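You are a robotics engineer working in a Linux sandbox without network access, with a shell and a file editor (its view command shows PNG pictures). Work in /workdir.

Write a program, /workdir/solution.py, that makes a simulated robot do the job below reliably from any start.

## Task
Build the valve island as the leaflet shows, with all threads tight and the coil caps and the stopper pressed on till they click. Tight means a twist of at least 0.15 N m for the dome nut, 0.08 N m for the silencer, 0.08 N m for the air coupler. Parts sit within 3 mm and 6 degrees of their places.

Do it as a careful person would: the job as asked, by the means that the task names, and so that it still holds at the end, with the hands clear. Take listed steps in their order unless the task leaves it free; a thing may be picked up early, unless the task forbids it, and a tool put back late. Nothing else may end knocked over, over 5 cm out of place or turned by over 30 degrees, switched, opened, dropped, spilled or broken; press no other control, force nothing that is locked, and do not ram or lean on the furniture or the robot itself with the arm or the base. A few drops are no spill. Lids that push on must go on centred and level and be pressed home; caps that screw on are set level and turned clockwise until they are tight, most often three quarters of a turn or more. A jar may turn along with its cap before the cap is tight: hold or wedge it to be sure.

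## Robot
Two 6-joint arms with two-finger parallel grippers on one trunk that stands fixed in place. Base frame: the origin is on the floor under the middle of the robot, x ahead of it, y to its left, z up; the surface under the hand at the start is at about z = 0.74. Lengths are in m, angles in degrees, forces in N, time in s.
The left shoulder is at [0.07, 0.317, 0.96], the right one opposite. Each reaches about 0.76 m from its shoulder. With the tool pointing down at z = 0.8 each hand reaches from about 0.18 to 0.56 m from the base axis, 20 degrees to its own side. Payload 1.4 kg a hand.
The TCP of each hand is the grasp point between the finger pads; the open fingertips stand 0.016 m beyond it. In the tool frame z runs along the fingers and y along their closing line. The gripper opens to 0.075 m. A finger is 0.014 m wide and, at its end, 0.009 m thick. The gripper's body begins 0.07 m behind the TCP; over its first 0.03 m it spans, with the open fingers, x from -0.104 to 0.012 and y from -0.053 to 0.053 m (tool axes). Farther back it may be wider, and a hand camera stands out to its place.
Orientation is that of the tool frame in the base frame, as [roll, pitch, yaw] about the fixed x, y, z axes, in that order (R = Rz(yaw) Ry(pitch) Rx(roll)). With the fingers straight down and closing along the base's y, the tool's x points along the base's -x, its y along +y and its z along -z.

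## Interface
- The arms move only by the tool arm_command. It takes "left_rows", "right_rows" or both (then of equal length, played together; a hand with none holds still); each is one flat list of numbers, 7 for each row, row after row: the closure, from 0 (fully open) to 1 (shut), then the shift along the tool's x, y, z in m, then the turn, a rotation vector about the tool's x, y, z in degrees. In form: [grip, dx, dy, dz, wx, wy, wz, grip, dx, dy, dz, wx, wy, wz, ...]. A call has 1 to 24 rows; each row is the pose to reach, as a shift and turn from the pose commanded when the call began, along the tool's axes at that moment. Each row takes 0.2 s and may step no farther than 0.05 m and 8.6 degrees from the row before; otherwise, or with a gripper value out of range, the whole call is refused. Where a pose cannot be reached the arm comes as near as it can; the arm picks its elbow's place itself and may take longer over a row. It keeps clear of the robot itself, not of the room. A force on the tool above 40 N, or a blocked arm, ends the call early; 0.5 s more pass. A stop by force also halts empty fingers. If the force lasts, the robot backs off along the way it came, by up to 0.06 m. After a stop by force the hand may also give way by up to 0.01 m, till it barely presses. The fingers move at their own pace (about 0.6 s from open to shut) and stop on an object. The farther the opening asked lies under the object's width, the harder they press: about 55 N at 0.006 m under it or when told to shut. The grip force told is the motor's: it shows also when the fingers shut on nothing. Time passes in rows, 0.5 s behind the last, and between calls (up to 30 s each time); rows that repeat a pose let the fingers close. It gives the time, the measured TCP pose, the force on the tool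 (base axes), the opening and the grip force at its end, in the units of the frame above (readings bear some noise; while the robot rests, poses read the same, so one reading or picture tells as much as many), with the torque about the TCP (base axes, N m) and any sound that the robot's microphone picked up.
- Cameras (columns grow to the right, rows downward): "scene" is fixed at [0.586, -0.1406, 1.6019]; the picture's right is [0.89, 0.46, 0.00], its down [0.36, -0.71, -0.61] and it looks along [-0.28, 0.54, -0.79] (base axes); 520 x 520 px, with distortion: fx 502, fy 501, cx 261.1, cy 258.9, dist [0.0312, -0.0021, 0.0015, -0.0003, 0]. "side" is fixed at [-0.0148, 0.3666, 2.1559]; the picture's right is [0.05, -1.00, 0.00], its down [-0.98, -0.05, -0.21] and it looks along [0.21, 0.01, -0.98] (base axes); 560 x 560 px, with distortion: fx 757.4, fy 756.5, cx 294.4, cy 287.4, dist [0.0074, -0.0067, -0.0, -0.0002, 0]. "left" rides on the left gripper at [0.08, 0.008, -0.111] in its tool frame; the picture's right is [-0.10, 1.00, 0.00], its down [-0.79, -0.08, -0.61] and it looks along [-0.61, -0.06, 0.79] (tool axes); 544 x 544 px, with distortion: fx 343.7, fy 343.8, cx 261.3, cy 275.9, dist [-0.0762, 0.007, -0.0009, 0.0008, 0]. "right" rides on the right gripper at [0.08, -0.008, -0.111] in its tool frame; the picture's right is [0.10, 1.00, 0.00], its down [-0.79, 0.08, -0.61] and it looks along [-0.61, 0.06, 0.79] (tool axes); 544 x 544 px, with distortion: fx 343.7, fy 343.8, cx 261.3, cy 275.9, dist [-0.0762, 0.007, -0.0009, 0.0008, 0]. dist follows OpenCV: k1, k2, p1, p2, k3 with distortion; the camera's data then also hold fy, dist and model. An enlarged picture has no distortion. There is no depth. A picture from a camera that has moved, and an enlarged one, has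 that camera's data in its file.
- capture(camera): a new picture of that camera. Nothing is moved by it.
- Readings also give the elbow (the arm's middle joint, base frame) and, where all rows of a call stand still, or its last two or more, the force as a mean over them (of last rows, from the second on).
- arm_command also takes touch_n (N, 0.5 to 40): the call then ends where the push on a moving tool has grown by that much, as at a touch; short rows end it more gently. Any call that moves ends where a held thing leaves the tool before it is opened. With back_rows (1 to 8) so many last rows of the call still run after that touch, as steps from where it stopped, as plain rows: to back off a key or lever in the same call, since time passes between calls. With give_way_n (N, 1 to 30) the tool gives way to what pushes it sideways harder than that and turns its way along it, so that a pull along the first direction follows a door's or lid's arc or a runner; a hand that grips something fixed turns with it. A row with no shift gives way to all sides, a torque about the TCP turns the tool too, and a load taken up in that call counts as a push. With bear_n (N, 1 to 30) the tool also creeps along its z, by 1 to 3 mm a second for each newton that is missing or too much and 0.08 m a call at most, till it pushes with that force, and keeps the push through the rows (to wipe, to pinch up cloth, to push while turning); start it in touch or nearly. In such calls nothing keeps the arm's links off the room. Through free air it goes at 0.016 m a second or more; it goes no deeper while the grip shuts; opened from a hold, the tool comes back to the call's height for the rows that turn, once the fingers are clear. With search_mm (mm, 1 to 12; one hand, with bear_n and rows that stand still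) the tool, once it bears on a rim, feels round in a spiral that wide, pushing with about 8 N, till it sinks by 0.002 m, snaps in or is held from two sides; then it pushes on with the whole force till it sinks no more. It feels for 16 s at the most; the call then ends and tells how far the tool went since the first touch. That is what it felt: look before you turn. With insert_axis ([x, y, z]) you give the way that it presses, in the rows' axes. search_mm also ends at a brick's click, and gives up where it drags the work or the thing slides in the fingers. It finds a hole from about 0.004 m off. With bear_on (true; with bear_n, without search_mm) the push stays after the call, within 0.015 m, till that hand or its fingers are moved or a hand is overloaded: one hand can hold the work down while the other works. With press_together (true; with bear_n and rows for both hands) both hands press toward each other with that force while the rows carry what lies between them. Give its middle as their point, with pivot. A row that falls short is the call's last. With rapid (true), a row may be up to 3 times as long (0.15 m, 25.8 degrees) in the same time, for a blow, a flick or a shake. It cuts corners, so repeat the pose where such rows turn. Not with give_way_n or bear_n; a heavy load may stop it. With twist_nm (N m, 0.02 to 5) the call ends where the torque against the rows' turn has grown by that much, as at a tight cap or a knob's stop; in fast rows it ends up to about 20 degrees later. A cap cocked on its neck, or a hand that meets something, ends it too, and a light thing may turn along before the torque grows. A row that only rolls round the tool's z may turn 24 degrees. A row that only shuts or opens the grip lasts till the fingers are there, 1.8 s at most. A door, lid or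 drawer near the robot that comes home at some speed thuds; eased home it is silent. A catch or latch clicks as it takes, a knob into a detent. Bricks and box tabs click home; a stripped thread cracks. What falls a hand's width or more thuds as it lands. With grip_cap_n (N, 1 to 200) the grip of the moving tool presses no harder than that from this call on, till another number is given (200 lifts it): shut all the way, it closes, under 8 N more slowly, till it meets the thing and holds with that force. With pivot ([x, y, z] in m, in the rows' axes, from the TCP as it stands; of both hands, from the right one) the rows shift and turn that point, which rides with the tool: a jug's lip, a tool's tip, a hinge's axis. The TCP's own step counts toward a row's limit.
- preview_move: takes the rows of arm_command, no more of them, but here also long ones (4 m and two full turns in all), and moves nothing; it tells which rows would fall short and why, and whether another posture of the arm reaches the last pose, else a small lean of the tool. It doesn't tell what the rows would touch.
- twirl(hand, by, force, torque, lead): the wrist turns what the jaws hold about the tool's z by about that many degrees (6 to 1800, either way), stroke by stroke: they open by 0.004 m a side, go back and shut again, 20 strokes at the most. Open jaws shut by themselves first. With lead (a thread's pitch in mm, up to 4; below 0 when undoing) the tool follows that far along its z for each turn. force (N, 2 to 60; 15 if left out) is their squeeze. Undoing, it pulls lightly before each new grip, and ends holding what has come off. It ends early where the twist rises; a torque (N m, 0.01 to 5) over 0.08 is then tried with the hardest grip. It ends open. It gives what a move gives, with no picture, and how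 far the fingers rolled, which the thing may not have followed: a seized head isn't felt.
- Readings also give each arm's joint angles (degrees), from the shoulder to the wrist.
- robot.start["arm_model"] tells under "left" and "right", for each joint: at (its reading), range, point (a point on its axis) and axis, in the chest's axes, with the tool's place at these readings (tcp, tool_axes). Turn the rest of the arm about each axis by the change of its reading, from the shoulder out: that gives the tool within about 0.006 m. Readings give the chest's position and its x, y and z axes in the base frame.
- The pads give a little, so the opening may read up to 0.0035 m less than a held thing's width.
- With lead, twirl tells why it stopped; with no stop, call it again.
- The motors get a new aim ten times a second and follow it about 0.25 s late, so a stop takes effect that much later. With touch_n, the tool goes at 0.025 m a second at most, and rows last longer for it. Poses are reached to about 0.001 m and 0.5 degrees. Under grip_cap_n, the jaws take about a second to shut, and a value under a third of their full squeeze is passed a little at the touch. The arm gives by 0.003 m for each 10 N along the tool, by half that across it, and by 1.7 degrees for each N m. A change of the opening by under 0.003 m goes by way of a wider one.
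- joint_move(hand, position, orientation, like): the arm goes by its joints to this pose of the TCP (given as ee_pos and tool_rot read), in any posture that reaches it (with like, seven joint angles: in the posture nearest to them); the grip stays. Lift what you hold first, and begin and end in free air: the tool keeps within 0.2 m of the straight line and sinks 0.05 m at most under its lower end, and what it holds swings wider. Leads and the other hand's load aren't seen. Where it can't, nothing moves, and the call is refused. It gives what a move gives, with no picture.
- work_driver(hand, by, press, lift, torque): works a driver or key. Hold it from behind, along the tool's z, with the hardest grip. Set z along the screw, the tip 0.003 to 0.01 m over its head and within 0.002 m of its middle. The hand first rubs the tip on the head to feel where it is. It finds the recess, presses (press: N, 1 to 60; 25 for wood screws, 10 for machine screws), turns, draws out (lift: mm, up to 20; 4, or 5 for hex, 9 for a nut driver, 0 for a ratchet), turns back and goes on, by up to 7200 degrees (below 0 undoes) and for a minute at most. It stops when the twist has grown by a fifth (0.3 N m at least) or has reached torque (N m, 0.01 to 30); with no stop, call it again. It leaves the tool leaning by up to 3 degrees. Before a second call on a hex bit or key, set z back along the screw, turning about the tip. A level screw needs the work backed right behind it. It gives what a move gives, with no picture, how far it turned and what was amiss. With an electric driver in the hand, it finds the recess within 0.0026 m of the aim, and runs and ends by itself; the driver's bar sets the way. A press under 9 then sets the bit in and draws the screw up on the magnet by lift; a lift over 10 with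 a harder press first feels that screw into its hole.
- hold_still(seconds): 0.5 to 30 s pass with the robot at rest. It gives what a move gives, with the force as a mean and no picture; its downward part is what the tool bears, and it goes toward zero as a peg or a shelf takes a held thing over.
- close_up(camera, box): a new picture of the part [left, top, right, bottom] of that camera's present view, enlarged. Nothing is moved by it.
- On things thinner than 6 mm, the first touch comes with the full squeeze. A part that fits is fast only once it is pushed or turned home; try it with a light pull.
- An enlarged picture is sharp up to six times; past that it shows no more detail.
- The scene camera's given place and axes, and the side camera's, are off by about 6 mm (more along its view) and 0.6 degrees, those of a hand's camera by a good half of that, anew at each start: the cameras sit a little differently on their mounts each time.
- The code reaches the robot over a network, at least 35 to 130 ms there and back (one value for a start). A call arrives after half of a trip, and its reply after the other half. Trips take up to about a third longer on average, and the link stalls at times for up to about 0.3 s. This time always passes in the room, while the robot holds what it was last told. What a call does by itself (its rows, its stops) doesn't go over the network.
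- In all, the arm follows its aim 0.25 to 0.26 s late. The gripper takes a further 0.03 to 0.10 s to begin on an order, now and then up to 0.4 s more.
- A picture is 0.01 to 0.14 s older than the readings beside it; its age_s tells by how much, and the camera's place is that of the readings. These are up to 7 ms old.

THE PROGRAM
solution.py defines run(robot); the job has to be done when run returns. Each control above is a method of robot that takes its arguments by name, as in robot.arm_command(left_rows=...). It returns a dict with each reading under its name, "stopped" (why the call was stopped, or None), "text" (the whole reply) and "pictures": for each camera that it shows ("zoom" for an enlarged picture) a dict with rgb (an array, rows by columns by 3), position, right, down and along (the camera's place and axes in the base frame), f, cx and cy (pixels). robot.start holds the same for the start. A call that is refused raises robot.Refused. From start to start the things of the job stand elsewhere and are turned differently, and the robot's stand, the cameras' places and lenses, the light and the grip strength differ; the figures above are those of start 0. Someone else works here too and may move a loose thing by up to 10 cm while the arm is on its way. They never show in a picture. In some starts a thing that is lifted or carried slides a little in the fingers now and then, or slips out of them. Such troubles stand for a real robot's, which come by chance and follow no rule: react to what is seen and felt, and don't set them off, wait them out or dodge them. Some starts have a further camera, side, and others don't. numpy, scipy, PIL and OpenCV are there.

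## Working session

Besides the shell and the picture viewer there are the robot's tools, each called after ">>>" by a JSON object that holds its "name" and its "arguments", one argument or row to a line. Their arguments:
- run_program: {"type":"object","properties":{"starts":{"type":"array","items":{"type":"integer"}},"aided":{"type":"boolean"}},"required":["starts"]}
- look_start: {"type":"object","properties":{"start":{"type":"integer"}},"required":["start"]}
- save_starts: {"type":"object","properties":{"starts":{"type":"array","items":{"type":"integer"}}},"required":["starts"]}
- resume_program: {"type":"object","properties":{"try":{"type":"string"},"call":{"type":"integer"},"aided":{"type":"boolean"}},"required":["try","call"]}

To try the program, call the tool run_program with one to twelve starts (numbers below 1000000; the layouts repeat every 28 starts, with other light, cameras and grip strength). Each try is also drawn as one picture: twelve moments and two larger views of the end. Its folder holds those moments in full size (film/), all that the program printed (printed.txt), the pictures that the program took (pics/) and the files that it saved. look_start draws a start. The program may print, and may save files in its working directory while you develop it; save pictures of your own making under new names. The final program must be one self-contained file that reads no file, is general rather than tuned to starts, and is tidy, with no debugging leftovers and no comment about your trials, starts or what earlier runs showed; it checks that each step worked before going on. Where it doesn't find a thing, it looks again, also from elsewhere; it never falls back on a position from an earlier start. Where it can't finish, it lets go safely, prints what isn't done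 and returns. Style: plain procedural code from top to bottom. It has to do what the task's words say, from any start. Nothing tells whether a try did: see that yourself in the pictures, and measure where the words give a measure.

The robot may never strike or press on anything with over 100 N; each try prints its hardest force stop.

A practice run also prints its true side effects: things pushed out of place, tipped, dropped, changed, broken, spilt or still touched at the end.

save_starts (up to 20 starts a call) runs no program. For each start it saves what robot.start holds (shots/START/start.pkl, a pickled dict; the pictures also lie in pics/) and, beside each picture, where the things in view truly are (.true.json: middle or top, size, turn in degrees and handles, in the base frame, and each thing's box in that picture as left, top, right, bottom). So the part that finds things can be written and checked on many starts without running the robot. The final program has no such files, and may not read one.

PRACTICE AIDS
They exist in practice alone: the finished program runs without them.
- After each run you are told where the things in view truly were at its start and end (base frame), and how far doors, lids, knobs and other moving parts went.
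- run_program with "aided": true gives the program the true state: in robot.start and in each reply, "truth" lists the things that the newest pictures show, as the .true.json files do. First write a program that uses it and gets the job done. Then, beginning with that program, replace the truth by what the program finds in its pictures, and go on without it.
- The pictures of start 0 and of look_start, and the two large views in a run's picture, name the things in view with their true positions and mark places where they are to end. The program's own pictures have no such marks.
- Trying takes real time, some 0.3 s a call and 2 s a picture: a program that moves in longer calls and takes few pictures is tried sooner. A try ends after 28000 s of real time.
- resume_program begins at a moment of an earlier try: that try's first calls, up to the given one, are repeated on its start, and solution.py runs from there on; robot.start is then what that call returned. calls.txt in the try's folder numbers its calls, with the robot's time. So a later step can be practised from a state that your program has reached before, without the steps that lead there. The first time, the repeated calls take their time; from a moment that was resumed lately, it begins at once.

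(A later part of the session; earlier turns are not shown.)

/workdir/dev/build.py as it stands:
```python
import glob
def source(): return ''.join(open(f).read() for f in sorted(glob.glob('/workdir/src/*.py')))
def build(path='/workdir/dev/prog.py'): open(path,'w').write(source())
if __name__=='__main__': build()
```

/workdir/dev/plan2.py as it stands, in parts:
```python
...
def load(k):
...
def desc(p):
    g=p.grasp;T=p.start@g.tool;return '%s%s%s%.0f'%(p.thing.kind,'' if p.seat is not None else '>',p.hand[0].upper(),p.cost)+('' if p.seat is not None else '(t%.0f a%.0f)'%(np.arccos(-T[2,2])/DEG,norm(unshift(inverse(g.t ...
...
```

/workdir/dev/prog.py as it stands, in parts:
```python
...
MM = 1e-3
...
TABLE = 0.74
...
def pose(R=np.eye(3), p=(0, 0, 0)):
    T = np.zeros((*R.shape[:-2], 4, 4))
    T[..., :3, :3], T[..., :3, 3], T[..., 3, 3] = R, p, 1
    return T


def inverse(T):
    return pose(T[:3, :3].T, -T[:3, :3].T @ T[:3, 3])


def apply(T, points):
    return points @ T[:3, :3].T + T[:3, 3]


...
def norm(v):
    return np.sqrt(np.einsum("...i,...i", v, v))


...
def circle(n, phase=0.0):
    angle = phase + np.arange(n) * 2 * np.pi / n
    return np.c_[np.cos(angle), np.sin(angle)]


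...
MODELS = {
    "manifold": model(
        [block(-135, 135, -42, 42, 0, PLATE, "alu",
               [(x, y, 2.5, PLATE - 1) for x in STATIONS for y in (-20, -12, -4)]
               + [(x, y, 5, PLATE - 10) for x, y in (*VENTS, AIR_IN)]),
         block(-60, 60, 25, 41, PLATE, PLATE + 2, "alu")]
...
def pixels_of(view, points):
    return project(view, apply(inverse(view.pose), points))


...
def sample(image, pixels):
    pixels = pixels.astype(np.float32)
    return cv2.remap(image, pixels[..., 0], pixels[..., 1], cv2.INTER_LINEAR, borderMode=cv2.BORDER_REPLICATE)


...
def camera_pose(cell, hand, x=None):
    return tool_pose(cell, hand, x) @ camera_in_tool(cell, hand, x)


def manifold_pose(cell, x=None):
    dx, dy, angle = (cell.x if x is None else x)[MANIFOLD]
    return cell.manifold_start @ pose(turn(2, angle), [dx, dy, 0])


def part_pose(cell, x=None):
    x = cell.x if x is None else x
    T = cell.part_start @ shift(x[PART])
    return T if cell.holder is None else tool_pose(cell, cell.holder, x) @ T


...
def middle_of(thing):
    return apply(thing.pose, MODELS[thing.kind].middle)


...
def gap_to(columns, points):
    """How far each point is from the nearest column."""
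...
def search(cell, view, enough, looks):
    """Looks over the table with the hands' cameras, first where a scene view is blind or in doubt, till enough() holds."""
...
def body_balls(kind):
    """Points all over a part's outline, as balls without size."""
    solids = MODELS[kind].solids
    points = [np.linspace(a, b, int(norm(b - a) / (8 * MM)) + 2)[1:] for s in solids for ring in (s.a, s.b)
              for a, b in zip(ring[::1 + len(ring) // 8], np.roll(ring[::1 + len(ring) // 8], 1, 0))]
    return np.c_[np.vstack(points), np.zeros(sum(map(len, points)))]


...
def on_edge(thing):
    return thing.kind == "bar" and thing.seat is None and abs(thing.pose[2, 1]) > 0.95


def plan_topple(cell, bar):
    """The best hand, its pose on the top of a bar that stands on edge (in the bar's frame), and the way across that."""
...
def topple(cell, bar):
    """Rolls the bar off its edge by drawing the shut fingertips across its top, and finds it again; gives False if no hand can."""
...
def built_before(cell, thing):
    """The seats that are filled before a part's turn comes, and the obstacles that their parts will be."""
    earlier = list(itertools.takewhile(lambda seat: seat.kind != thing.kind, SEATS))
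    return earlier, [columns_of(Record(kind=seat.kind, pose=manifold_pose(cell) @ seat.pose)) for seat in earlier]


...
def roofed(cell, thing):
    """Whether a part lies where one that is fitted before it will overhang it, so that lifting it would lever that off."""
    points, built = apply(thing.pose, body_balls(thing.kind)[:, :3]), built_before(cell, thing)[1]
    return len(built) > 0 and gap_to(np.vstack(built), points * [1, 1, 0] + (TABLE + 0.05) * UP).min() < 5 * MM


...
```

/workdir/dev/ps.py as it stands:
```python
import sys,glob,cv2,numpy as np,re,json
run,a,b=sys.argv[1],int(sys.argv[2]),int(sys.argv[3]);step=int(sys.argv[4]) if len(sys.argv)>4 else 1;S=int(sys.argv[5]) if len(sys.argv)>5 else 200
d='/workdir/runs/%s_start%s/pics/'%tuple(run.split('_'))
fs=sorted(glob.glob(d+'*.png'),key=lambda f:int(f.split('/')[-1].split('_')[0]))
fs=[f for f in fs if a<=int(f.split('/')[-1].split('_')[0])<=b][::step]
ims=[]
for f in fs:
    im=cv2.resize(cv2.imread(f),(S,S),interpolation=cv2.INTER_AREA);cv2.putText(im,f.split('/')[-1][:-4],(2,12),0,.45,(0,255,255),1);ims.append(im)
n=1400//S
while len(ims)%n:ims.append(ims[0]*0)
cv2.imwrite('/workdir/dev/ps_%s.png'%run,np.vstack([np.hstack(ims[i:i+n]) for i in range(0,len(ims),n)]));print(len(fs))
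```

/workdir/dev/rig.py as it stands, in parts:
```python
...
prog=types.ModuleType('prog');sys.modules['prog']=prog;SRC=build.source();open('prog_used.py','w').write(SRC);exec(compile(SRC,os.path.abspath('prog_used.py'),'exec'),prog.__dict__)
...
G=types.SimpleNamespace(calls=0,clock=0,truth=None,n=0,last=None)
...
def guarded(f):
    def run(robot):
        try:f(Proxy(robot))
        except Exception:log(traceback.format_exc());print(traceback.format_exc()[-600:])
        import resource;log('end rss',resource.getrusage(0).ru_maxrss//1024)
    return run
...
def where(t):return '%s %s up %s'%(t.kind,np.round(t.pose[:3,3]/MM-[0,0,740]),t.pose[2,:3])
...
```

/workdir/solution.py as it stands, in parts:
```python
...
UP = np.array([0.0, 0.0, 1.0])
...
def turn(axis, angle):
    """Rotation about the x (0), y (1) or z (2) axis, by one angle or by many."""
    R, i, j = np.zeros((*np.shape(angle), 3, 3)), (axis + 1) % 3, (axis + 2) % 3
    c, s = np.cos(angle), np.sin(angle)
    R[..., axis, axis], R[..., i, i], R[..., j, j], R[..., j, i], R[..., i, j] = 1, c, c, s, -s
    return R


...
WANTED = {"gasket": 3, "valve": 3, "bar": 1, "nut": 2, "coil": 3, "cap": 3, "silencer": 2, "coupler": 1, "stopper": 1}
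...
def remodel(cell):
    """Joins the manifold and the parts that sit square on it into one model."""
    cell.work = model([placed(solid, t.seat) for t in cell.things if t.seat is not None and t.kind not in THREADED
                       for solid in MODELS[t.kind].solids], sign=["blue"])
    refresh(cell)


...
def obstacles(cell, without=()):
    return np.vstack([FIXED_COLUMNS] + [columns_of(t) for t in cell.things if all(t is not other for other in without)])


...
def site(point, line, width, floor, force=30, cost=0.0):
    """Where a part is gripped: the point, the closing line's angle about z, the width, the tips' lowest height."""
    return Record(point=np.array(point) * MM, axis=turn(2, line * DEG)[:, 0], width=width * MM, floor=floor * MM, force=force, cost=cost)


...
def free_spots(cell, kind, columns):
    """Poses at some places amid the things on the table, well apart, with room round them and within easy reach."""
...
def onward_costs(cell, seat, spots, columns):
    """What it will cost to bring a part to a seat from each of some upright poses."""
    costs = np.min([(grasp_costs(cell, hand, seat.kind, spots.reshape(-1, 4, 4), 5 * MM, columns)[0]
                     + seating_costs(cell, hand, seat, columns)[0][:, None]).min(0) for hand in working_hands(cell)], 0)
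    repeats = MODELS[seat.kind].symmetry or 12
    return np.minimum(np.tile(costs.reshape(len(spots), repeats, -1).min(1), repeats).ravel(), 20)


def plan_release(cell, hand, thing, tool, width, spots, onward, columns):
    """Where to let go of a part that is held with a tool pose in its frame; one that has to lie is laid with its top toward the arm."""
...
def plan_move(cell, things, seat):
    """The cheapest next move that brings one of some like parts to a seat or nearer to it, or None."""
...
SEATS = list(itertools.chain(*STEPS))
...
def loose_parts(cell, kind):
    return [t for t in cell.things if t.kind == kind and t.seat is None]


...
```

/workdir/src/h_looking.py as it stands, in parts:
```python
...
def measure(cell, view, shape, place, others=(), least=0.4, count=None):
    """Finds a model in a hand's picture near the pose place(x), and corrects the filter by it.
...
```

```bash
cd /workdir; grep -n "def mload" -A10 dev/*.py | cut -d- -f3- | head -14; cat > dev/t2.py <<'E'
from plan2 import *
import re
def shade(view,cap):
    eye = apply(inverse(cap.pose), view.pose[:3, 3])
    rings = [apply(cap.pose, np.c_[radius * circle(12), np.full(12, 13 * (eye[2] > 0))] * MM) for radius in (2.5, 6.8)]
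    middle, rim = (sample(view.rgb.astype(np.float32).sum(2), pixels_of(view, ring)[None])[0] for ring in rings)
    return np.median(middle) / max(np.percentile(rim, 30), 1), eye[2]/norm(eye)
out=[]
for f in sorted(glob.glob('runs/03[789]_*/log.txt')):
    L=open(f).read().split('\n');run=f.split('/')[1]
    for i,l in enumerate(L):
        if ' take cap' in l:
            m=next((re.search(r'measure (\d+) cap OK',x) for x in L[i:i+8] if 'measure' in x),None)
            if not m:continue
            n=int(m.group(1));d=pickle.load(open('runs/%s/m/%03d.pkl'%(run,n),'rb'));v=d['view'];v.rgb=cv2.imdecode(v.rgb,1)
            try:c2=pickle.load(open('runs/%s/m/%03d.pkl'%(run,n+1),'rb'))['cell']
            except Exception:continue
            if c2.holder:continue
            v.pose=camera_pose(c2,v.hand) if 0 else v.pose
            c=d['cell'];v.hidden=cv2.imdecode(v.hidden,0)
            fit=measure(c,v,MODELS['cap'],lambda x:part_pose(c,x),d['others'])
            if not fit:continue
            cap=Record(pose=part_pose(c));s,e=shade(v,cap);off=norm((fit.pose-cap.pose)[:3,3])/MM
            out.append((s,e,cap.pose[2,2],off,run,n))
out.sort()
for o in out[:7]+out[-3:]+[o for o in out if o[2]<.9]:print('%.2f eye %.2f up %.1f off %.1f %s %d'%o)
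print(len(out))
E
OMP_NUM_THREADS=1 timeout 200 python dev/t2.py; grep -n "^def measure(" -A32 src/h_looking.py
```

```text
dev/util.py:30:def mload(run,n):
    d=pickle.load(open(f'/workdir/runs/{run}/m/{n:03d}.pkl','rb'));d['view']=unpack(d['view']);return Record(**d)
def fit_image(v,fit,k=1):
    im=cv2.resize(v.rgb[:,:,::-1],None,fx=k,fy=k,interpolation=cv2.INTER_CUBIC)
    if fit is not None:
        for p in project(v,apply(fit.pose,fit.edges.points)):cv2.circle(im,tuple(int(round(((x+.5)*k-.5)*16)) for x in p),11,(255,0,255),-1,cv2.LINE_AA,4)
    return im
def pfile(f):
    p=json.load(open(f[:-3]+'json'));p['rgb']=cv2.imread(f)[:,:,::-1];return view_of(p)
def mosaic(run):
    lens=pfile(f'/workdir/runs/{run}/pics/000_scene.png');tiles=[]
0.52 eye -0.94 up 0.0 off 934.3 037_start178 329
0.55 eye 0.93 up -0.0 off 942.6 037_start178 337
0.56 eye 0.92 up 0.0 off 934.1 037_start178 315
0.57 eye 0.94 up -0.0 off 937.1 037_start178 310
0.59 eye 0.93 up -0.0 off 935.0 037_start178 335
0.73 eye -0.30 up 0.0 off 725.8 037_start173 310
0.98 eye 0.92 up 1.0 off 743.2 038_start184 279
1.20 eye 0.56 up 1.0 off 846.0 038_start185 278
1.21 eye -0.25 up -0.1 off 930.5 039_start178 22
1.61 eye -0.32 up -0.0 off 924.4 039_start178 19
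0.52 eye -0.94 up 0.0 off 934.3 037_start178 329
0.55 eye 0.93 up -0.0 off 942.6 037_start178 337
0.56 eye 0.92 up 0.0 off 934.1 037_start178 315
0.57 eye 0.94 up -0.0 off 937.1 037_start178 310
0.59 eye 0.93 up -0.0 off 935.0 037_start178 335
0.73 eye -0.30 up 0.0 off 725.8 037_start173 310
1.03 eye 0.92 up 0.0 off 841.4 037_start176 284
1.04 eye -0.40 up 0.2 off 942.7 037_start178 320
1.21 eye -0.25 up -0.1 off 930.5 039_start178 22
1.61 eye -0.32 up -0.0 off 924.4 039_start178 19
77
132:def measure(cell, view, shape, place, others=(), least=0.4, count=None):
133-    """Finds a model in a hand's picture near the pose place(x), and corrects the filter by it.
134-
135-    Gives the edge fit, or None where its quality is under least. With count, only so many solids are sought.
136-    """
137-    def seen(x):
138-        return inverse(camera_pose(cell, view.hand, x)) @ place(x)
139-
140-    def fit_from(start, error):
141-        scale = 6 / (error * per_metre)
142-        start = to_camera @ start
143-        if scale < 0.8 and not count:
144-            small = cut_out(view, np.zeros(2), np.array(view.hidden.shape, float), scale)
145-            start = getattr(fit_edges(small, start, shape.solids, bodies, prior, expected, 6), "pose", start)
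146-        return fit_edges(view, start, shape.solids, bodies, prior, expected, np.clip(error * per_metre, 2, 7), count)
147-
148-    view.pose = camera_pose(cell, view.hand)
149-    to_camera = inverse(view.pose)
150-    T, expected, doubt = place(cell.x), seen(cell.x), doubt_of(cell, seen)
151-    prior, per_metre = np.linalg.inv(doubt), view.f[0] / max(norm(apply(expected, shape.middle)), 0.14)
152-    bodies = bodies_in(view, others)
153-    shifts = np.sqrt(np.diag(doubt)[:3].max())
154-    turns = np.sqrt(np.diag(T[:3, :3] @ doubt[3:, 3:] @ T[:3, :3].T))
155-    error = shifts + 0.5 * turns.max() * min(shape.radius, 0.05)
156-    fits = [fit_from(T, min(error, 2 * MM + 0.01 * shape.radius))]
157-    if count and error > 1.5 * MM:
158-        fits += [fit_from(moved(T, view.pose[:3, :2] @ step * 1.3 * shifts), error) for step in itertools.product(range(-2, 3), repeat=2)]
159-    elif error > 2.5 * MM:
160-        fits.append(fit_from(colour_guess(view, shape, T, others, shifts, turns), 0.6 * MM + 0.015 * shape.radius))
161-        if max(fit.quality if fit else 0 for fit in fits) < least + 0.2:
162-            fits += [fit_from(start, 1.5 * MM) for start in likely_poses(shape, T, doubt)]
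163-    fit = max(filter(None, fits), key=lambda fit: fit.quality, default=None)
164-    if fit is None or fit.quality < least or learn_fit(cell, seen, fit, 45) > 45:
```

```bash
cd /workdir; cp solution.py dev/sol_040.py; cat > dev/tp.py <<'E'
from rig import *
def main(robot):
    cell=pickle.load(open('/workdir/runs/039_start174/near107.pkl','rb'));cell.robot=robot;cell.clock=robot.start['clock']-time.process_time();G.calls=107
    cell.mishaps=(RuntimeError,ValueError,IndexError,robot.Refused);remodel(cell)
    bar=prog.loose_parts(cell,'bar')[0];print(where(bar),prog.on_edge(bar));p=prog.plan_topple(cell,bar);print(p.cost,p.hand,p.way,(bar.pose@p.tool)[:3])
    print(prog.topple(cell,bar));print([where(t) for t in prog.loose_parts(cell,'bar')])
run=guarded(main)
E
printf "import sys;sys.path.insert(0,'/workdir/dev')\nfrom tp import run\n" > solution.py
cat > dev/t2.py <<'E'
from plan2 import *
for k in (10,12,15):
    cell=load(k);M=cell.things[0].pose
    print(k,'roofed',[(t.kind) for t in cell.things if t.kind in WANTED and roofed(cell,t)])
    for seat in SEATS[:12]:
        t=loose_parts(cell,seat.kind)[0];t.seat=seat.pose;t.pose=M@seat.pose
    t=loose_parts(cell,'cap')[0];t.pose=t.pose@pose(turn(0,np.pi),13*MM*UP);seat=SEATS[12]
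    for i in range(4):
        p=plan_move(cell,[t],seat);print(' ',desc(p) if p else None,end='')
        if p is None or p.seat is not None:break
        cols=obstacles(cell,[t]);spots=free_spots(cell,t.kind,cols);r=plan_release(cell,p.hand,t,p.grasp.squared,p.grasp.site.width,spots,onward_costs(cell,seat,spots,cols),cols);t.pose=r.rest;print(' up %.1f'%t.pose[2,2],end='')
    print()
print([(k,t.kind) for k in range(28) for cell in [load(k)] for t in cell.things if t.kind in WANTED and roofed(cell,t)])
E
OMP_NUM_THREADS=1 timeout 200 python dev/t2.py; for r in 037_start178 039_start178; do grep -h "WORK near\|WORK push\|MISHAP\|DONE\|plan bar\|STOCK" runs/$r/log.txt | cut -c1-200 | awk '!/MISHAP/ || !seen[$3 $4 $5 $6 $7 $8]++' | head -34; echo; done
```

```text
10 roofed []
  cap>R51(t56 a23) up 0.0  cap>R15(t34 a0) up 1.0  capR3
12 roofed []
  cap>R44(t56 a15) up 0.0  cap>R21(t45 a42) up 1.0  capR2
15 roofed []
  None
[]
[56 99/270/45] STOCK 1 None gone [] new 23 missing {}
[77 158/405/59] DONE gasket
[101 207/543/74] DONE gasket
[117 252/626/85] MISHAP RuntimeError('the gasket is not in the fingers as it was') in ['fetch', 'take', 'find_in_hand']
[133 269/678/91] STOCK 2 None gone ['cap [ 695. -143.    9.] up [-0.  1.  0.]'] new ['gasket [257.  18.  -0.] up [-0.  0.  1.]', 'cap [ 688. -132.    9.] up [-0.  1. -0.]'] missing {}
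[156 311/764/101] DONE gasket
[179 349/841/106] DONE valve
[232 427/1031/122] DONE valve
[268 491/1152/132] DONE valve
[268 491/1184/142] plan bar left cost 20.0 w 16 tilt 49 relay askew 13 bar [ 669. -135.   -0.] up [-0. -0.  1.]
[285 536/1234/145] plan bar left cost 4.2 w 16 tilt 25  bar [432. 223.   0.] up [0. 0. 1.]
[311 572/1325/151] DONE bar
[457 905/2337/187] DONE nut
[613 1269/3080/230] DONE nut
[647 1321/3141/239] DONE coil
[682 1375/3207/247] DONE coil
[722 1438/3292/259] DONE coil
[743 1466/3342/265] DONE cap
[766 1497/3404/272] DONE cap
[769 1507/3429/281] STOCK 3 right gone [] new ['cap [720. -95.   9.] up [-0.  1. -0.]'] missing {}
[771 1518/3458/292] WORK push cap [723. -94.   9.] up [-0.    1.   -0.03]
[774 1527/3468/294] MISHAP RuntimeError('no grasp is open on a cap') in ['fetch']
[784 1536/3493/301] STOCK 4 None gone [] new ['cap [ 718. -102.    8.] up [0.05 0.99 0.16]'] missing {}
[784 1536/3501/306] WORK push cap [ 718. -102.    8.] up [0.05 0.99 0.16]
[791 1562/3538/315] STOCK 5 right gone [] new ['cap [721. -94.   9.] up [-0.07  0.99  0.08]'] missing {}
[791 1562/3554/320] WORK push cap [721. -94.   9.] up [-0.07  0.99  0.08]
[796 1580/3576/329] WORK push cap [713. -99.   3.] up [-0.07  0.97  0.23]
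[808 1600/3622/340] STOCK 6 None gone [] new ['cap [ 718. -101.    8.] up [-0.04  0.99  0.14]'] missing {}
[812 1616/3649/347] WORK push cap [ 718. -101.    8.] up [-0.04  0.99  0.14]
[817 1633/3678/358] WORK push cap [724. -99.   6.] up [-0.04  0.99  0.15]
[830 1653/3720/370] STOCK 7 None gone [] new ['cap [712. -91.  10.] up [ 0.01  0.98 -0.18]'] missing {}
[830 1653/3737/375] WORK push cap [712. -91.  10.] up [ 0.01  0.98 -0.18]
[834 1673/3753/378] STOCK 8 right gone ['cap [712. -91.  10.] up [ 0.01  0.98 -0.18]'] new ['cap [ 712. -102.    9.] up [-0.  1.  0.]'] missing {}
[834 1673/3766/383] WORK push cap [ 712. -102.    9.] up [-0.  1.  0.]

[56 95/115/35] STOCK 1 None gone [] new 23 missing {}
[56 95/122/39] WORK near cap [ 695. -143.    9.] up [-0.  1.  0.]
[63 133/157/54] WORK near cap [ 692. -152.   10.] up [-0.    0.98 -0.18]
[77 165/181/62] MISHAP RuntimeError('the cap is not in the fingers as it was') in ['relay', 'take', 'find_in_hand']
[167 371/419/147] DONE gasket
[216 444/498/161] DONE gasket
[232 491/529/169] MISHAP RuntimeError('the gasket is not in the fingers as it was') in ['fetch', 'take', 'find_in_hand']
[250 514/555/176] STOCK 2 None gone ['cap [388.  77.  14.] up [-0.67  0.74 -0.02]'] new ['gasket [ 600. -149.   -0.] up [-0. -0.  1.]', 'stopper [548. -98.  -0.] up [-0.  0.  1.]', 'cap [361.  97.  -0
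[254 529/565/179] STOCK 3 right gone [] new ['gasket [ 595. -120.   -0.] up [-0.  0.  1.]'] missing {}
[275 560/597/185] DONE gasket
[300 600/636/190] DONE valve
[333 648/686/197] DONE valve
[377 720/754/205] DONE valve
[377 720/761/212] plan bar left cost 19.1 w 16 tilt 49 relay askew 11 bar [ 668. -136.   -0.] up [-0. -0.  1.]
[384 748/777/216] plan bar right cost 21.8 w 16 tilt 47 relay askew 24 bar [ 682. -143.   -0.] up [0. 0. 1.]
[391 772/793/221] WORK push bar [ 675. -137.   -3.] up [ 0.   -0.04  1.  ]
[394 780/801/223] MISHAP RuntimeError('no grasp is open on a bar') in ['fetch']
[403 787/813/228] STOCK 4 None gone [] new ['bar [ 668. -136.   -0.] up [-0. -0.  1.]'] missing {}
[403 787/817/231] plan bar left cost 21.9 w 16 tilt 48 relay askew 12 bar [ 668. -136.   -0.] up [-0. -0.  1.]
[407 806/829/235] plan bar right cost 24.7 w 16 tilt 46 relay askew 21 bar [ 679. -141.   -0.] up [-0.  0.  1.]
[407 806/831/237] WORK push bar [ 679. -141.   -0.] up [-0.  0.  1.]
[421 842/851/240] MISHAP RuntimeError('the fingers missed the bar') in ['fetch', 'take', 'shut_on']
[433 851/865/245] STOCK 5 None gone [] new ['bar [ 683. -126.   -0.] up [-0. -0.  1.]'] missing {}
[433 851/868/248] plan bar left cost 28.9 w 16 tilt 51 relay askew 16 bar [ 683. -126.   -0.] up [-0. -0.  1.]
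[433 851/869/250] WORK push bar [ 683. -126.   -0.] up [-0. -0.  1.]
[443 887/890/254] plan bar left cost 30.0 w 16 tilt 51 relay askew 19 bar [ 691. -129.   -0.] up [-0.01 -0.    1.  ]
[443 887/891/256] WORK push bar [ 691. -129.   -0.] up [-0.01 -0.    1.  ]
[475 951/933/263] STOCK 6 None gone [] new ['bar [ 701. -120.   -0.] up [-0. -0.  1.]'] missing {}
[475 951/937/267] WORK push bar [ 701. -120.   -0.] up [-0. -0.  1.]
[490 976/958/272] STOCK 7 None gone [] new ['bar [ 701. -120.   -0.] up [-0. -0.  1.]'] missing {}
[490 976/960/275] plan bar left cost 36.6 w 16 tilt 51 relay askew 24 bar [ 701. -120.   -0.] up [-0. -0.  1.]
[490 976/962/276] WORK push bar [ 701. -120.   -0.] up [-0. -0.  1.]
[500 1012/983/281] WORK push bar [ 711. -122.   -0.] up [-0. -0.  1.]
[516 1039/1005/286] STOCK 8 None gone [] new ['bar [ 701. -120.   -0.] up [-0. -0.  1.]'] missing {}
```

>>> {"name": "resume_program", "arguments": {
  "try": "039_start174",
  "call": 107
}}

```text
start 174: the program ran to its end; ended at 262 s after 0 calls; force stops 0; side effects: none; picture: runs/041_start174/film.png
truly, at the start (base frame, m): valve manifold middle [0.412, 0.027, 0.776], turned -133.0 degrees; valve gasket middle [0.709, 0.2, 0.741], turned 37.0 degrees; air valve middle [0.75, 0.128, 0.764], turned 148.0 degrees; solenoid coil middle [0.154, -0.128, 0.753], turned 145.0 degrees; valve gasket middle [0.577, 0.299, 0.741], turned 142.0 degrees; air valve middle [0.639, 0.083, 0.764], turned -95.0 degrees; solenoid coil middle [0.203, -0.066, 0.753], turned -61.0 degrees; valve gasket middle [0.577, 0.134, 0.741], turned -132.0 degrees; air valve middle [0.696, -0.017, 0.764], turned 152.0 degrees; solenoid coil middle [0.314, 0.061, 0.753], turned 157.0 degrees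; clamp bar middle [0.404, -0.176, 0.744], turned 40.0 degrees; coil cap middle [0.3, -0.211, 0.747], turned 158.0 degrees; coil cap middle [0.197, -0.273, 0.747], turned -145.0 degrees; coil cap middle [0.417, -0.104, 0.747], turned -63.0 degrees; dome nut middle [0.364, 0.122, 0.746], turned 156.0 degrees; dome nut middle [0.279, -0.093, 0.746], turned -136.0 degrees
truly, at the end (base frame, m): valve manifold middle [0.412, 0.027, 0.776], turned -133.0 degrees; valve gasket middle [0.709, 0.2, 0.741], turned 37.0 degrees; air valve middle [0.75, 0.128, 0.764], turned 148.0 degrees; solenoid coil middle [0.154, -0.128, 0.753], turned 145.0 degrees; valve gasket middle [0.577, 0.299, 0.741], turned 142.0 degrees; air valve middle [0.639, 0.083, 0.764], turned -95.0 degrees; solenoid coil middle [0.203, -0.066, 0.753], turned -61.0 degrees; valve gasket middle [0.577, 0.134, 0.741], turned -132.0 degrees; air valve middle [0.696, -0.017, 0.764], turned 152.0 degrees; solenoid coil middle [0.314, 0.061, 0.753], turned 157.0 degrees; clamp bar middle [0.285, -0.153, 0.744], turned -150.0 degrees; coil cap middle [0.3, -0.211, 0.747], turned 158.0 degrees; coil cap middle [0.197, -0.273, 0.747], turned -145.0 degrees; coil cap middle [0.417, -0.104, 0.747], turned -63.0 degrees; dome nut middle [0.364, 0.122, 0.746], turned 156.0 degrees; dome nut middle [0.279, -0.093, 0.746], turned -136.0 degrees
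Traceback (most recent call last):
  File "/workdir/dev/rig.py", line 67, in run
    try:f(Proxy(robot))
        ~^^^^^^^^^^^^^^
  File "/workdir/dev/tp.py", line 3, in main
    cell=pickle.load(open('/workdir/runs/039_start174/near107.pkl','rb'));cell.robot=robot;cell.clock=robot.start['clock']-time.process_time();G.calls=107
                                                                                                      ~~~~~~~~~~~^^^^^^^^^
KeyError: 'clock'
```

```bash
cd /workdir; grep -h "bar\|release" runs/039_start174/log.txt | cut -c1-150 | sed -n '12,62p'; grep -n "^def explain_blob" -A40 src/g_finding.py
```

```text
[90 249/273/118]   measure 26 bar OK q 0.70 sup 164 strain 0.4 moved [-0.49 -0.12 -0.06] [ 0.   -0.12 -0.05]
[92 252/275/118]   shut bar from 31.1 to 15.1 (16.0) site in tool [-3.3   0.52 13.25]
[94 253/277/118]   measure 27 bar OK q 0.87 sup 126 strain 1.0 moved [-0.25  0.16 -0.69] [ 0.01  0.4  -0.09]
[107 263/296/125] STOCK 2 None gone [] new ['cap [ 301. -212.   -0.] up [ 0. -0.  1.]', 'bar [ 279. -156.    8.] up [0. 1. 0.]', 'nut [280. -93.  -0.]
[111 292/336/151] plan push right cost 23.6 [ 45. -78.   0.] bar x-45 pick 30.0
[111 292/359/171]  take bar right gcost 1.2
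[113 327/370/171]   measure 29 bar OK q 0.85 sup 181 strain 1.3 moved [-3.73 -0.54 -0.48] [-0.03  0.   -0.21]
[115 330/373/172]   measure 30 bar OK q 0.87 sup 182 strain 0.2 moved [ 0.02 -0.04 -0.2 ] [-0.01  0.04 -0.03]
[117 334/374/172]   shut bar from 32.4 to 7.0 (8.0) site in tool [-2.52  0.19 10.76]
[119 335/376/172]   measure 31 bar OK q 0.90 sup 103 strain 0.5 moved [-0.02 -0.16  0.2 ] [0.09 0.09 0.05]
[119 335/376/172] release cost 28.8 [ 256. -154.] lean 90 up 0.0
[121 338/379/172]   measure 32 bar OK q 0.89 sup 104 strain 0.1 moved [-0.01 -0.14  0.03] [ 0.01 -0.03  0.05]
[129 368/417/195] plan push left cost 31.4 [ 40. -97.   0.] bar x-70 pick 30.0
[129 368/432/210]  take bar right gcost 3.6
[133 409/446/210]   measure 34 bar OK q 0.88 sup 141 strain 0.1 moved [-0.9  -0.12  0.37] [-0.02  0.01 -0.03]
[135 411/448/211]   measure 35 bar OK q 0.88 sup 156 strain 0.3 moved [ 0.54 -0.07 -0.25] [ 0.   -0.03  0.03]
[139 420/451/211]   shut bar from 32.2 to 7.0 (8.0) site in tool [ 3.01 -3.27  5.07]
[141 422/453/211]   measure 36 bar OK q 0.88 sup 103 strain 1.9 moved [-0.53 -0.61  0.41] [ 0.08  0.29 -0.13]
[141 422/453/211] release cost 29.0 [ 256. -154.] lean 90 up 0.0
[144 431/459/211]   measure 37 bar OK q 0.86 sup 100 strain 0.1 moved [ 0.16 -0.15 -0.03] [-0.02 -0.08 -0.11]
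[152 461/495/235] plan push left cost 30.8 [ 34. -83.   0.] bar x-70 pick 30.0
[152 461/517/253]  take bar left gcost 2.3
[154 496/528/254]   measure 39 bar OK q 0.69 sup 117 strain 0.4 moved [-0.68 -0.98 -0.29] [-0.07  0.41 -0.08]
[156 498/531/254]   measure 40 bar OK q 0.66 sup 151 strain 2.8 moved [6.97 0.06 0.26] [-0.   -0.02  0.18]
[159 503/533/254]   shut bar from 31.8 to 7.2 (8.0) site in tool [-1.51  0.13 16.02]
[161 504/535/255]   measure 41 bar OK q 0.76 sup 101 strain 2.3 moved [1.62 0.98 0.24] [0.16 0.08 0.05]
[161 504/535/255] release cost 13.2 [490. 203.] lean 55 up 1.0
[164 511/540/255]   measure 42 bar OK q 0.81 sup 109 strain 1.0 moved [ 0.36  0.47 -0.  ] [-0.12 -0.08  0.39]
[170 533/577/282] plan push left cost 20.4 [ 45. -78.   0.] bar x-70 pick 0.4
[170 533/577/282]  take bar left gcost 6.9
[172 552/584/283]   measure 44 bar FAIL q 0.28 sup 67 strain -1.0 moved [0. 0. 0.] [0. 0. 0.]
[173 552/593/291] STOCK 3 left gone [] new ['gasket [381. -92.  24.] up [-0. -0.  1.]'] missing {'gasket': -1, 'bar': 1}
[183 565/607/296] STOCK 4 None gone ['gasket [381. -92.  24.] up [-0. -0.  1.]'] new ['bar [482. 197.   8.] up [0. 1. 0.]'] missing {}
[187 593/644/322] plan push right cost 25.4 [ 34. -83.   0.] bar x-45 pick 30.0
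[187 593/655/333]  take bar left gcost 3.0
[192 631/668/333]   measure 46 bar OK q 0.66 sup 142 strain 0.4 moved [ 1.69 -1.1  -0.8 ] [ 0.11 -0.11  0.02]
[194 633/670/334]   measure 47 bar OK q 0.69 sup 151 strain 2.2 moved [ 0.29 -1.22  0.6 ] [0.07 0.05 0.02]
[196 636/671/334]   shut bar from 26.0 to 7.5 (8.0) site in tool [-1.24 -0.53  9.77]
[198 638/674/334]   measure 48 bar OK q 0.87 sup 103 strain 0.5 moved [-0.   -0.71  0.09] [-0.01  0.13 -0.49]
[198 638/674/334] release cost 31.0 [ 256. -154.] lean 90 up 0.0
[201 646/679/335]   measure 49 bar OK q 0.64 sup 77 strain 0.2 moved [ 0.03  0.04 -0.  ] [-0.    0.01  0.78]
[210 681/716/359] plan push right cost 24.1 [ 40. -97.   0.] bar x-45 pick 30.0
[210 681/733/375]  take bar right gcost 4.5
[212 714/744/376]   measure 51 bar OK q 0.81 sup 101 strain 0.5 moved [-2.33  0.14  0.23] [-0.01 -0.71 -0.07]
[214 716/746/376]   measure 52 bar OK q 0.82 sup 124 strain 13.4 moved [ 0.57 -0.11  1.78] [0.02 0.28 0.04]
[216 719/747/376]   shut bar from 25.5 to 7.1 (8.0) site in tool [ 2.92 -0.25  6.03]
[218 721/749/376]   measure 53 bar OK q 0.88 sup 95 strain 0.5 moved [-0.11 -0.34 -0.23] [ 0.    0.06 -0.06]
[218 721/749/376] release cost 12.2 [ 256. -154.] lean 55 up 1.0
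[220 724/753/377]   measure 54 bar OK q 0.87 sup 94 strain 0.3 moved [-0.17 -0.64 -0.03] [ 0.01 -0.   -0.39]
[227 749/787/400] plan push right cost 20.7 [ 34. -83.   0.] bar x-45 pick 2.8
[227 749/787/400]  take bar right gcost 5.5
75:def explain_blob(view, kind, stuff, pixel, things):
76-    """The best pose of one kind of thing for a blob of one of its stuffs, with its rating, or None."""
77-    shape = MODELS[kind]
78-    marks = [s for s in shape.solids if s.stuff == stuff]
79-    anchor = np.average([s.middle for s in marks], 0, [s.radius ** 2 for s in marks])
80-    reach = 7 * MM + 0.35 * max(s.radius for s in marks)
81-    middle = on_level(view, pixel, TABLE + anchor[2])[0]
82-    patch = evidence_near(view, shape, middle, reach, things, norm(anchor - shape.middle) + 6 * MM)
83-    found = []
84-    for level in [TABLE] if kind in SUPPORTS else support_levels(view, pixel, things):
85-        for k, group in enumerate(RESTING[kind]):
86-            at = on_level(view, pixel, level + apply(group[0], anchor)[2])[0]
87-            score, T = match(patch, shape, [moved(T, at - apply(T, anchor)) for T in group], reach, [0, 0, 0, 0], 0)
88-            found.append(Record(score=score, pose=T, odds=(0.93 if k else 1) * (1 if level == TABLE else 0.98)))
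89-    found.sort(key=lambda guess: -guess.score * guess.odds)
90-    results = []
91-    for guess in [g for g in found[:2] if g.score > 0.75 * found[0].score > 0 or kind == "coupler"]:
92-        T = match(patch, shape, [guess.pose], 2 * MM, [0, 0, 0, 6 * MM / shape.radius], 14)[1]
93-        rating = judge(patch, shape, T)
94-        if rating.fit < 0.4 or rating.spill > 0.5:
95-            continue
96-        trials = [(T, [2 * MM, 2 * MM, 0.3 * MM, 0.005, 0.005, 3 * MM / shape.radius], guess.odds)]
97-        if kind in WANTED and crowded(Record(kind=kind, pose=T), things):
98-            leaning = match(patch, shape, [T], 2 * MM, [6 * MM, *[min(8 * MM / shape.radius, 0.2)] * 3], 60)[1]
99-            trials.append((leaning, np.r_[2 * MM, 2 * MM, 3 * MM, [min(5 * MM / shape.radius, 0.15)] * 3], 0.85 * guess.odds))
100-        for T, doubt, odds in trials:
101-            thing = Record(kind=kind, pose=T, seat=None, fast=False, presses=0)
102-            thing.edges = snap_to_edges(view, thing, things, doubt)
103-            thing.rating = judge(patch, shape, thing.pose)
104-            results += [] if mere_shade(thing, things) else [(merit(thing) * odds, thing)]
105-    return max(results, key=lambda result: result[0])[1] if results else None
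106-
107-
108-def convincing(rating, edges=0.5):
109-    """Whether the colours and the edges together bear a thing out."""
110-    return rating.seen > 0.3 and rating.spill < 0.3 and edges > 0.28 and rating.fit + 0.7 * (edges - 0.5) > 0.62 + 0.15 * (1 - rating.seen)
111-
112-
113-def merit(thing):
114-    return np.sqrt(max(thing.rating.worth, 400)) * thing.rating.fit * thing.edges ** 3
115-
```

```bash
cd /workdir; sed -i "s/cell.clock=robot.start\['clock'\]-time.process_time();//" dev/tp.py; cat > dev/t2.py <<'E'
from plan2 import *
for k in range(28):
    cell=load(k)
    for t in cell.things:
        if t.kind in('cap','silencer','coupler','stopper'):
            pts=apply(t.pose, body_balls(t.kind)[:, :3]);g=gap_to(np.vstack(built_before(cell,t)[1]), pts * [1, 1, 0] + (TABLE + 0.05) * UP).min()
            if g<.025:print(k,t.kind,'%.1f'%(g/MM),t.pose[:3,3],t.pose[2,2].round(1),apply(inverse(manifold_pose(cell)),middle_of(t))/MM)
cell=load(1);print([(t.pose[:3,3],t.pose[2,2]) for t in cell.things if t.kind=='coupler'])
E
OMP_NUM_THREADS=1 timeout 200 python dev/t2.py; python dev/ps.py 040_197 0 16 1 280
```

```text
1 coupler 9.7 [0.55 0.01 0.75] -0.0 [-33.97  67.63  10.9 ]
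5 cap 19.9 [ 0.44 -0.03  0.74] 1.0 [61.98 76.2   6.45]
17 stopper 14.9 [0.49 0.11 0.74] 1.0 [15.54 70.56 12.97]
20 silencer 17.8 [0.38 0.34 0.74] 1.0 [ 8.78 75.56 18.99]
[(array([0.55, 0.01, 0.75]), np.float64(-3.397181791713548e-05))]
14
```

>>> {"name": "resume_program", "arguments": {
  "try": "039_start174",
  "call": 107
}}

```text
start 174: the program ran to its end; ended at 278 s after 5 calls; force stops 0; side effects: none; picture: runs/042_start174/film.png
truly, at the start (base frame, m): valve manifold middle [0.412, 0.027, 0.776], turned -133.0 degrees; valve gasket middle [0.709, 0.2, 0.741], turned 37.0 degrees; air valve middle [0.75, 0.128, 0.764], turned 148.0 degrees; solenoid coil middle [0.154, -0.128, 0.753], turned 145.0 degrees; valve gasket middle [0.577, 0.299, 0.741], turned 142.0 degrees; air valve middle [0.639, 0.083, 0.764], turned -95.0 degrees; solenoid coil middle [0.203, -0.066, 0.753], turned -61.0 degrees; valve gasket middle [0.577, 0.134, 0.741], turned -132.0 degrees; air valve middle [0.696, -0.017, 0.764], turned 152.0 degrees; solenoid coil middle [0.314, 0.061, 0.753], turned 157.0 degrees; clamp bar middle [0.404, -0.176, 0.744], turned 40.0 degrees; coil cap middle [0.3, -0.211, 0.747], turned 158.0 degrees; coil cap middle [0.197, -0.273, 0.747], turned -145.0 degrees; coil cap middle [0.417, -0.104, 0.747], turned -63.0 degrees; dome nut middle [0.364, 0.122, 0.746], turned 156.0 degrees; dome nut middle [0.279, -0.093, 0.746], turned -136.0 degrees
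truly, at the end (base frame, m): valve manifold middle [0.412, 0.027, 0.776], turned -133.0 degrees; valve gasket middle [0.709, 0.2, 0.741], turned 37.0 degrees; air valve middle [0.75, 0.128, 0.764], turned 148.0 degrees; solenoid coil middle [0.154, -0.128, 0.753], turned 145.0 degrees; valve gasket middle [0.577, 0.299, 0.741], turned 142.0 degrees; air valve middle [0.639, 0.083, 0.764], turned -95.0 degrees; solenoid coil middle [0.203, -0.066, 0.753], turned -61.0 degrees; valve gasket middle [0.577, 0.134, 0.741], turned -132.0 degrees; air valve middle [0.696, -0.017, 0.764], turned 152.0 degrees; solenoid coil middle [0.314, 0.061, 0.753], turned 157.0 degrees; clamp bar middle [0.285, -0.153, 0.744], turned -150.0 degrees; coil cap middle [0.3, -0.211, 0.747], turned 158.0 degrees; coil cap middle [0.197, -0.273, 0.747], turned -145.0 degrees; coil cap middle [0.417, -0.104, 0.747], turned -63.0 degrees; dome nut middle [0.364, 0.122, 0.746], turned 156.0 degrees; dome nut middle [0.279, -0.093, 0.746], turned -136.0 degrees
bar [ 279. -156.    8.] up [0. 1. 0.] True
1.289328961125301 right [-0.01  0.02 -0.  ] [[ 0.   -1.    0.    0.31]
 [-1.    0.   -0.   -0.15]
 [-0.    0.   -1.    0.77]]
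p in steps(pixels[:, 1]):
               ~~~~~^^^^^^^^^^^^^^
  File "/workdir/runs/042_start174/prog_used.py", line 1410, in <lambda>
    steps = lambda span: np.linspace(span.min(), max(span.max() - side, span.min()), int(np.ptp(span) / (side - 5)) + 1)
                                     ~~~~~~~~^^
    return umr_minimum(a, axis, None, out, keepdims, initial, where)
ValueError: zero-size array to reduction operation minimum which has no identity
```

```bash
cd /workdir; cut -c1-200 runs/042_start174/log.txt | head -30; ls runs/042_start174/m; grep -n "^def scene_view" -A16 src/h_looking.py; grep -n "^def shoot" -A22 src/h_looking.py; grep -n "^def in_sight" -A4 src/d_vision.py
```

```text
[109 271/4/4]   drive right 31  err [-2.21  0.27 -1.98] dq [ 0.27  0.01  0.56 -0.55  0.03 -0.23] F [-0.4 -0.8  0.7] Mz 0.00 w 35.0 z 65.0 T
[110 271/6/5]   measure 1 bar FAIL q 0.16 sup 57 strain -1.0 moved [0. 0. 0.] [0. 0. 0.]
[112 278/9/5]   drive right 25  err [-0.   -1.88  0.19] dq [ 0.3  0.5 -0.5  0.1 -0.4 -0. ] F [ 0.   0.9 -1. ] Mz 0.04 w 35.0 z 267.0 
[112 278/9/5] Traceback (most recent call last):
  File "/workdir/dev/rig.py", line 67, in run
    try:f(Proxy(robot))
        ~^^^^^^^^^^^^^^
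  File "/workdir/dev/tp.py", line 6, in main
    print(prog.topple(cell,bar));print([where(t) for t in prog.loose_parts(cell,'bar')])
          ~~~~~~~~~~~^^^^^^^^^^
  File "/workdir/runs/042_start174/prog_used.py", line 2859, in topple
    search(cell, survey(cell), lambda: shortfall(cell, "bar") <= 0, 6)
                 ~~~~~~^^^^^^
  File "/workdir/dev/rig.py", line 37, in <lambda>
    f=getattr(prog,name);g=lambda *a,**k:w(f,*a,**k);setattr(prog,name,g);globals()[name]=g;return g
                                         ~^^^^^^^^^^
  File "/workdir/dev/rig.py", line 171, in _
    return f(cell)
  File "/workdir/runs/042_start174/prog_used.py", line 1817, in survey
    view = scene_view(cell, table_places(cell.bench, (-0.62, 0.62), (-0.2, 0.42)))
  File "/workdir/runs/042_start174/prog_used.py", line 1412, in scene_view
    for top in steps(pixels[:, 1]):
               ~~~~~^^^^^^^^^^^^^^
  File "/workdir/runs/042_start174/prog_used.py", line 1410, in <lambda>
    steps = lambda span: np.linspace(span.min(), max(span.max() - side, span.min()), int(np.ptp(span) / (side - 5)) + 1)
                                     ~~~~~~~~^^
    return umr_minimum(a, axis, None, out, keepdims, initial, where)
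ValueError: zero-size array to reduction operation minimum which has no identity

001.pkl
001_bar.jpg
84:def scene_view(cell, places):
85-    """One large picture from the scene camera, pieced together from enlarged ones that show the places."""
86-    lens = cell.lenses["scene"]
87-    size = len(lens.rgb)
88-    side = size / SCENE_ZOOM + 5
89-    pixels = pixels_of(lens, places)
90-    pixels = pixels[in_sight(lens, pixels)]
91-    steps = lambda span: np.linspace(span.min(), max(span.max() - side, span.min()), int(np.ptp(span) / (side - 5)) + 1)
92-    tiles = []
93-    for top in steps(pixels[:, 1]):
94-        span = pixels[(pixels[:, 1] >= top) & (pixels[:, 1] <= top + side), 0]
95-        for left in steps(span) if len(span) else ():
96-            corner = np.minimum([left, top], size - side)
97-            reply = cell.robot.close_up(camera="scene", box=[*map(float, corner), *map(float, corner + side)])
98-            tiles.append(view_of(reply["pictures"]["zoom"]))
99-    view = piece_together(lens, tiles)
100-    hide_robot(cell, view)
41:def shoot(cell, hand, middle=None, radius=0.0):
42-    """A picture from a hand's camera: its whole view, or an enlarged one of a ball."""
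43-    lens = cell.lenses[hand]
44-    if middle is None:
45-        view = view_of(cell.robot.capture(camera=hand)["pictures"][hand])
46-    else:
47-        size = len(lens.rgb)
48-        seen = apply(inverse(camera_pose(cell, hand)), middle)
49-        half = np.clip(radius * lens.f[0] * norm(seen) / max(seen[2], 0.02) ** 2, size / 12, size / 2)
50-        centre = np.clip(project(lens, seen), half, size - half)
51-        view = view_of(cell.robot.close_up(camera=hand, box=[*map(float, centre - half), *map(float, centre + half)])["pictures"]["zoom"])
52-    view.pose, view.hand = camera_pose(cell, hand), hand
53-    hide_robot(cell, view, hand)
54-    colour = bench_colour(cell, view) if middle is None else None
55-    lens.tables += [] if colour is None else [colour]
56-    colours = np.array(lens.tables or cell.lenses["scene"].tables)
57-    view.table = np.median(colours / colours.mean(1)[:, None], 0) * np.median(colours.mean(1))
58-    if colour is not None:
59-        view.table *= np.clip(colour.mean() / view.table.mean(), 0.7, 1.4)
60-    else:
61-        allow_for_exposure(view, cell.things)
62-    return view
63-
79:def in_sight(view, pixels, border=0):
80-    rows, columns = view.hidden.shape
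81-    inside = (pixels >= border).all(-1) & (pixels < [columns - 1 - border, rows - 1 - border]).all(-1)
82-    x, y = np.clip(pixels[..., 0], 0, columns - 1), np.clip(pixels[..., 1], 0, rows - 1)
83-    return inside & (view.hidden[y.astype(int), x.astype(int)] == 0)
```

View /workdir/runs/042_start174/m/001_bar.jpg

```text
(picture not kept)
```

```bash
cd /workdir; sed -n 100,110p runs/039_start174/calls.txt; cat runs/042_start174/calls.txt | tail -8; grep -n "^\[10[0-9] " runs/039_start174/log.txt | cut -c1-170; ls runs/042_start174/pics
```

```text
100 262.8 s close_up
101 262.8 s close_up
102 262.9 s close_up
103 263.0 s close_up
104 263.1 s close_up
105 263.1 s close_up
106 263.2 s close_up
107 263.3 s close_up
108 287.0 s arm_command
109 291.7 s arm_command
110 291.8 s capture
105 263.1 s close_up
106 263.2 s close_up
107 261.6 s close_up
108 266.1 s arm_command
109 270.6 s arm_command
110 270.7 s close_up
111 274.8 s arm_command
112 278.0 s arm_command
80:[107 263/296/125] STOCK 2 None gone [] new ['cap [ 301. -212.   -0.] up [ 0. -0.  1.]', 'bar [ 279. -156.    8.] up [0. 1. 0.]', 'nut [280. -93.  -0.] up [ 0. -0.  1.]
81:[107 263/304/132] WORK near coil [ 154. -129.   -0.] up [0.   0.01 1.  ]
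82:[107 263/311/138] WORK push coil [ 154. -129.   -0.] up [0.   0.01 1.  ]
83:[109 292/319/138]   drive right 31  err [-1.8   3.22 -2.42] dq [ 0.67  0.24  0.23 -0.65  0.2  -0.29] F [-0.6  0.   0.4] Mz 0.03 w 74.8 z 156.8 T
129_zoom.json
129_zoom.png
132_zoom.json
132_zoom.png
```

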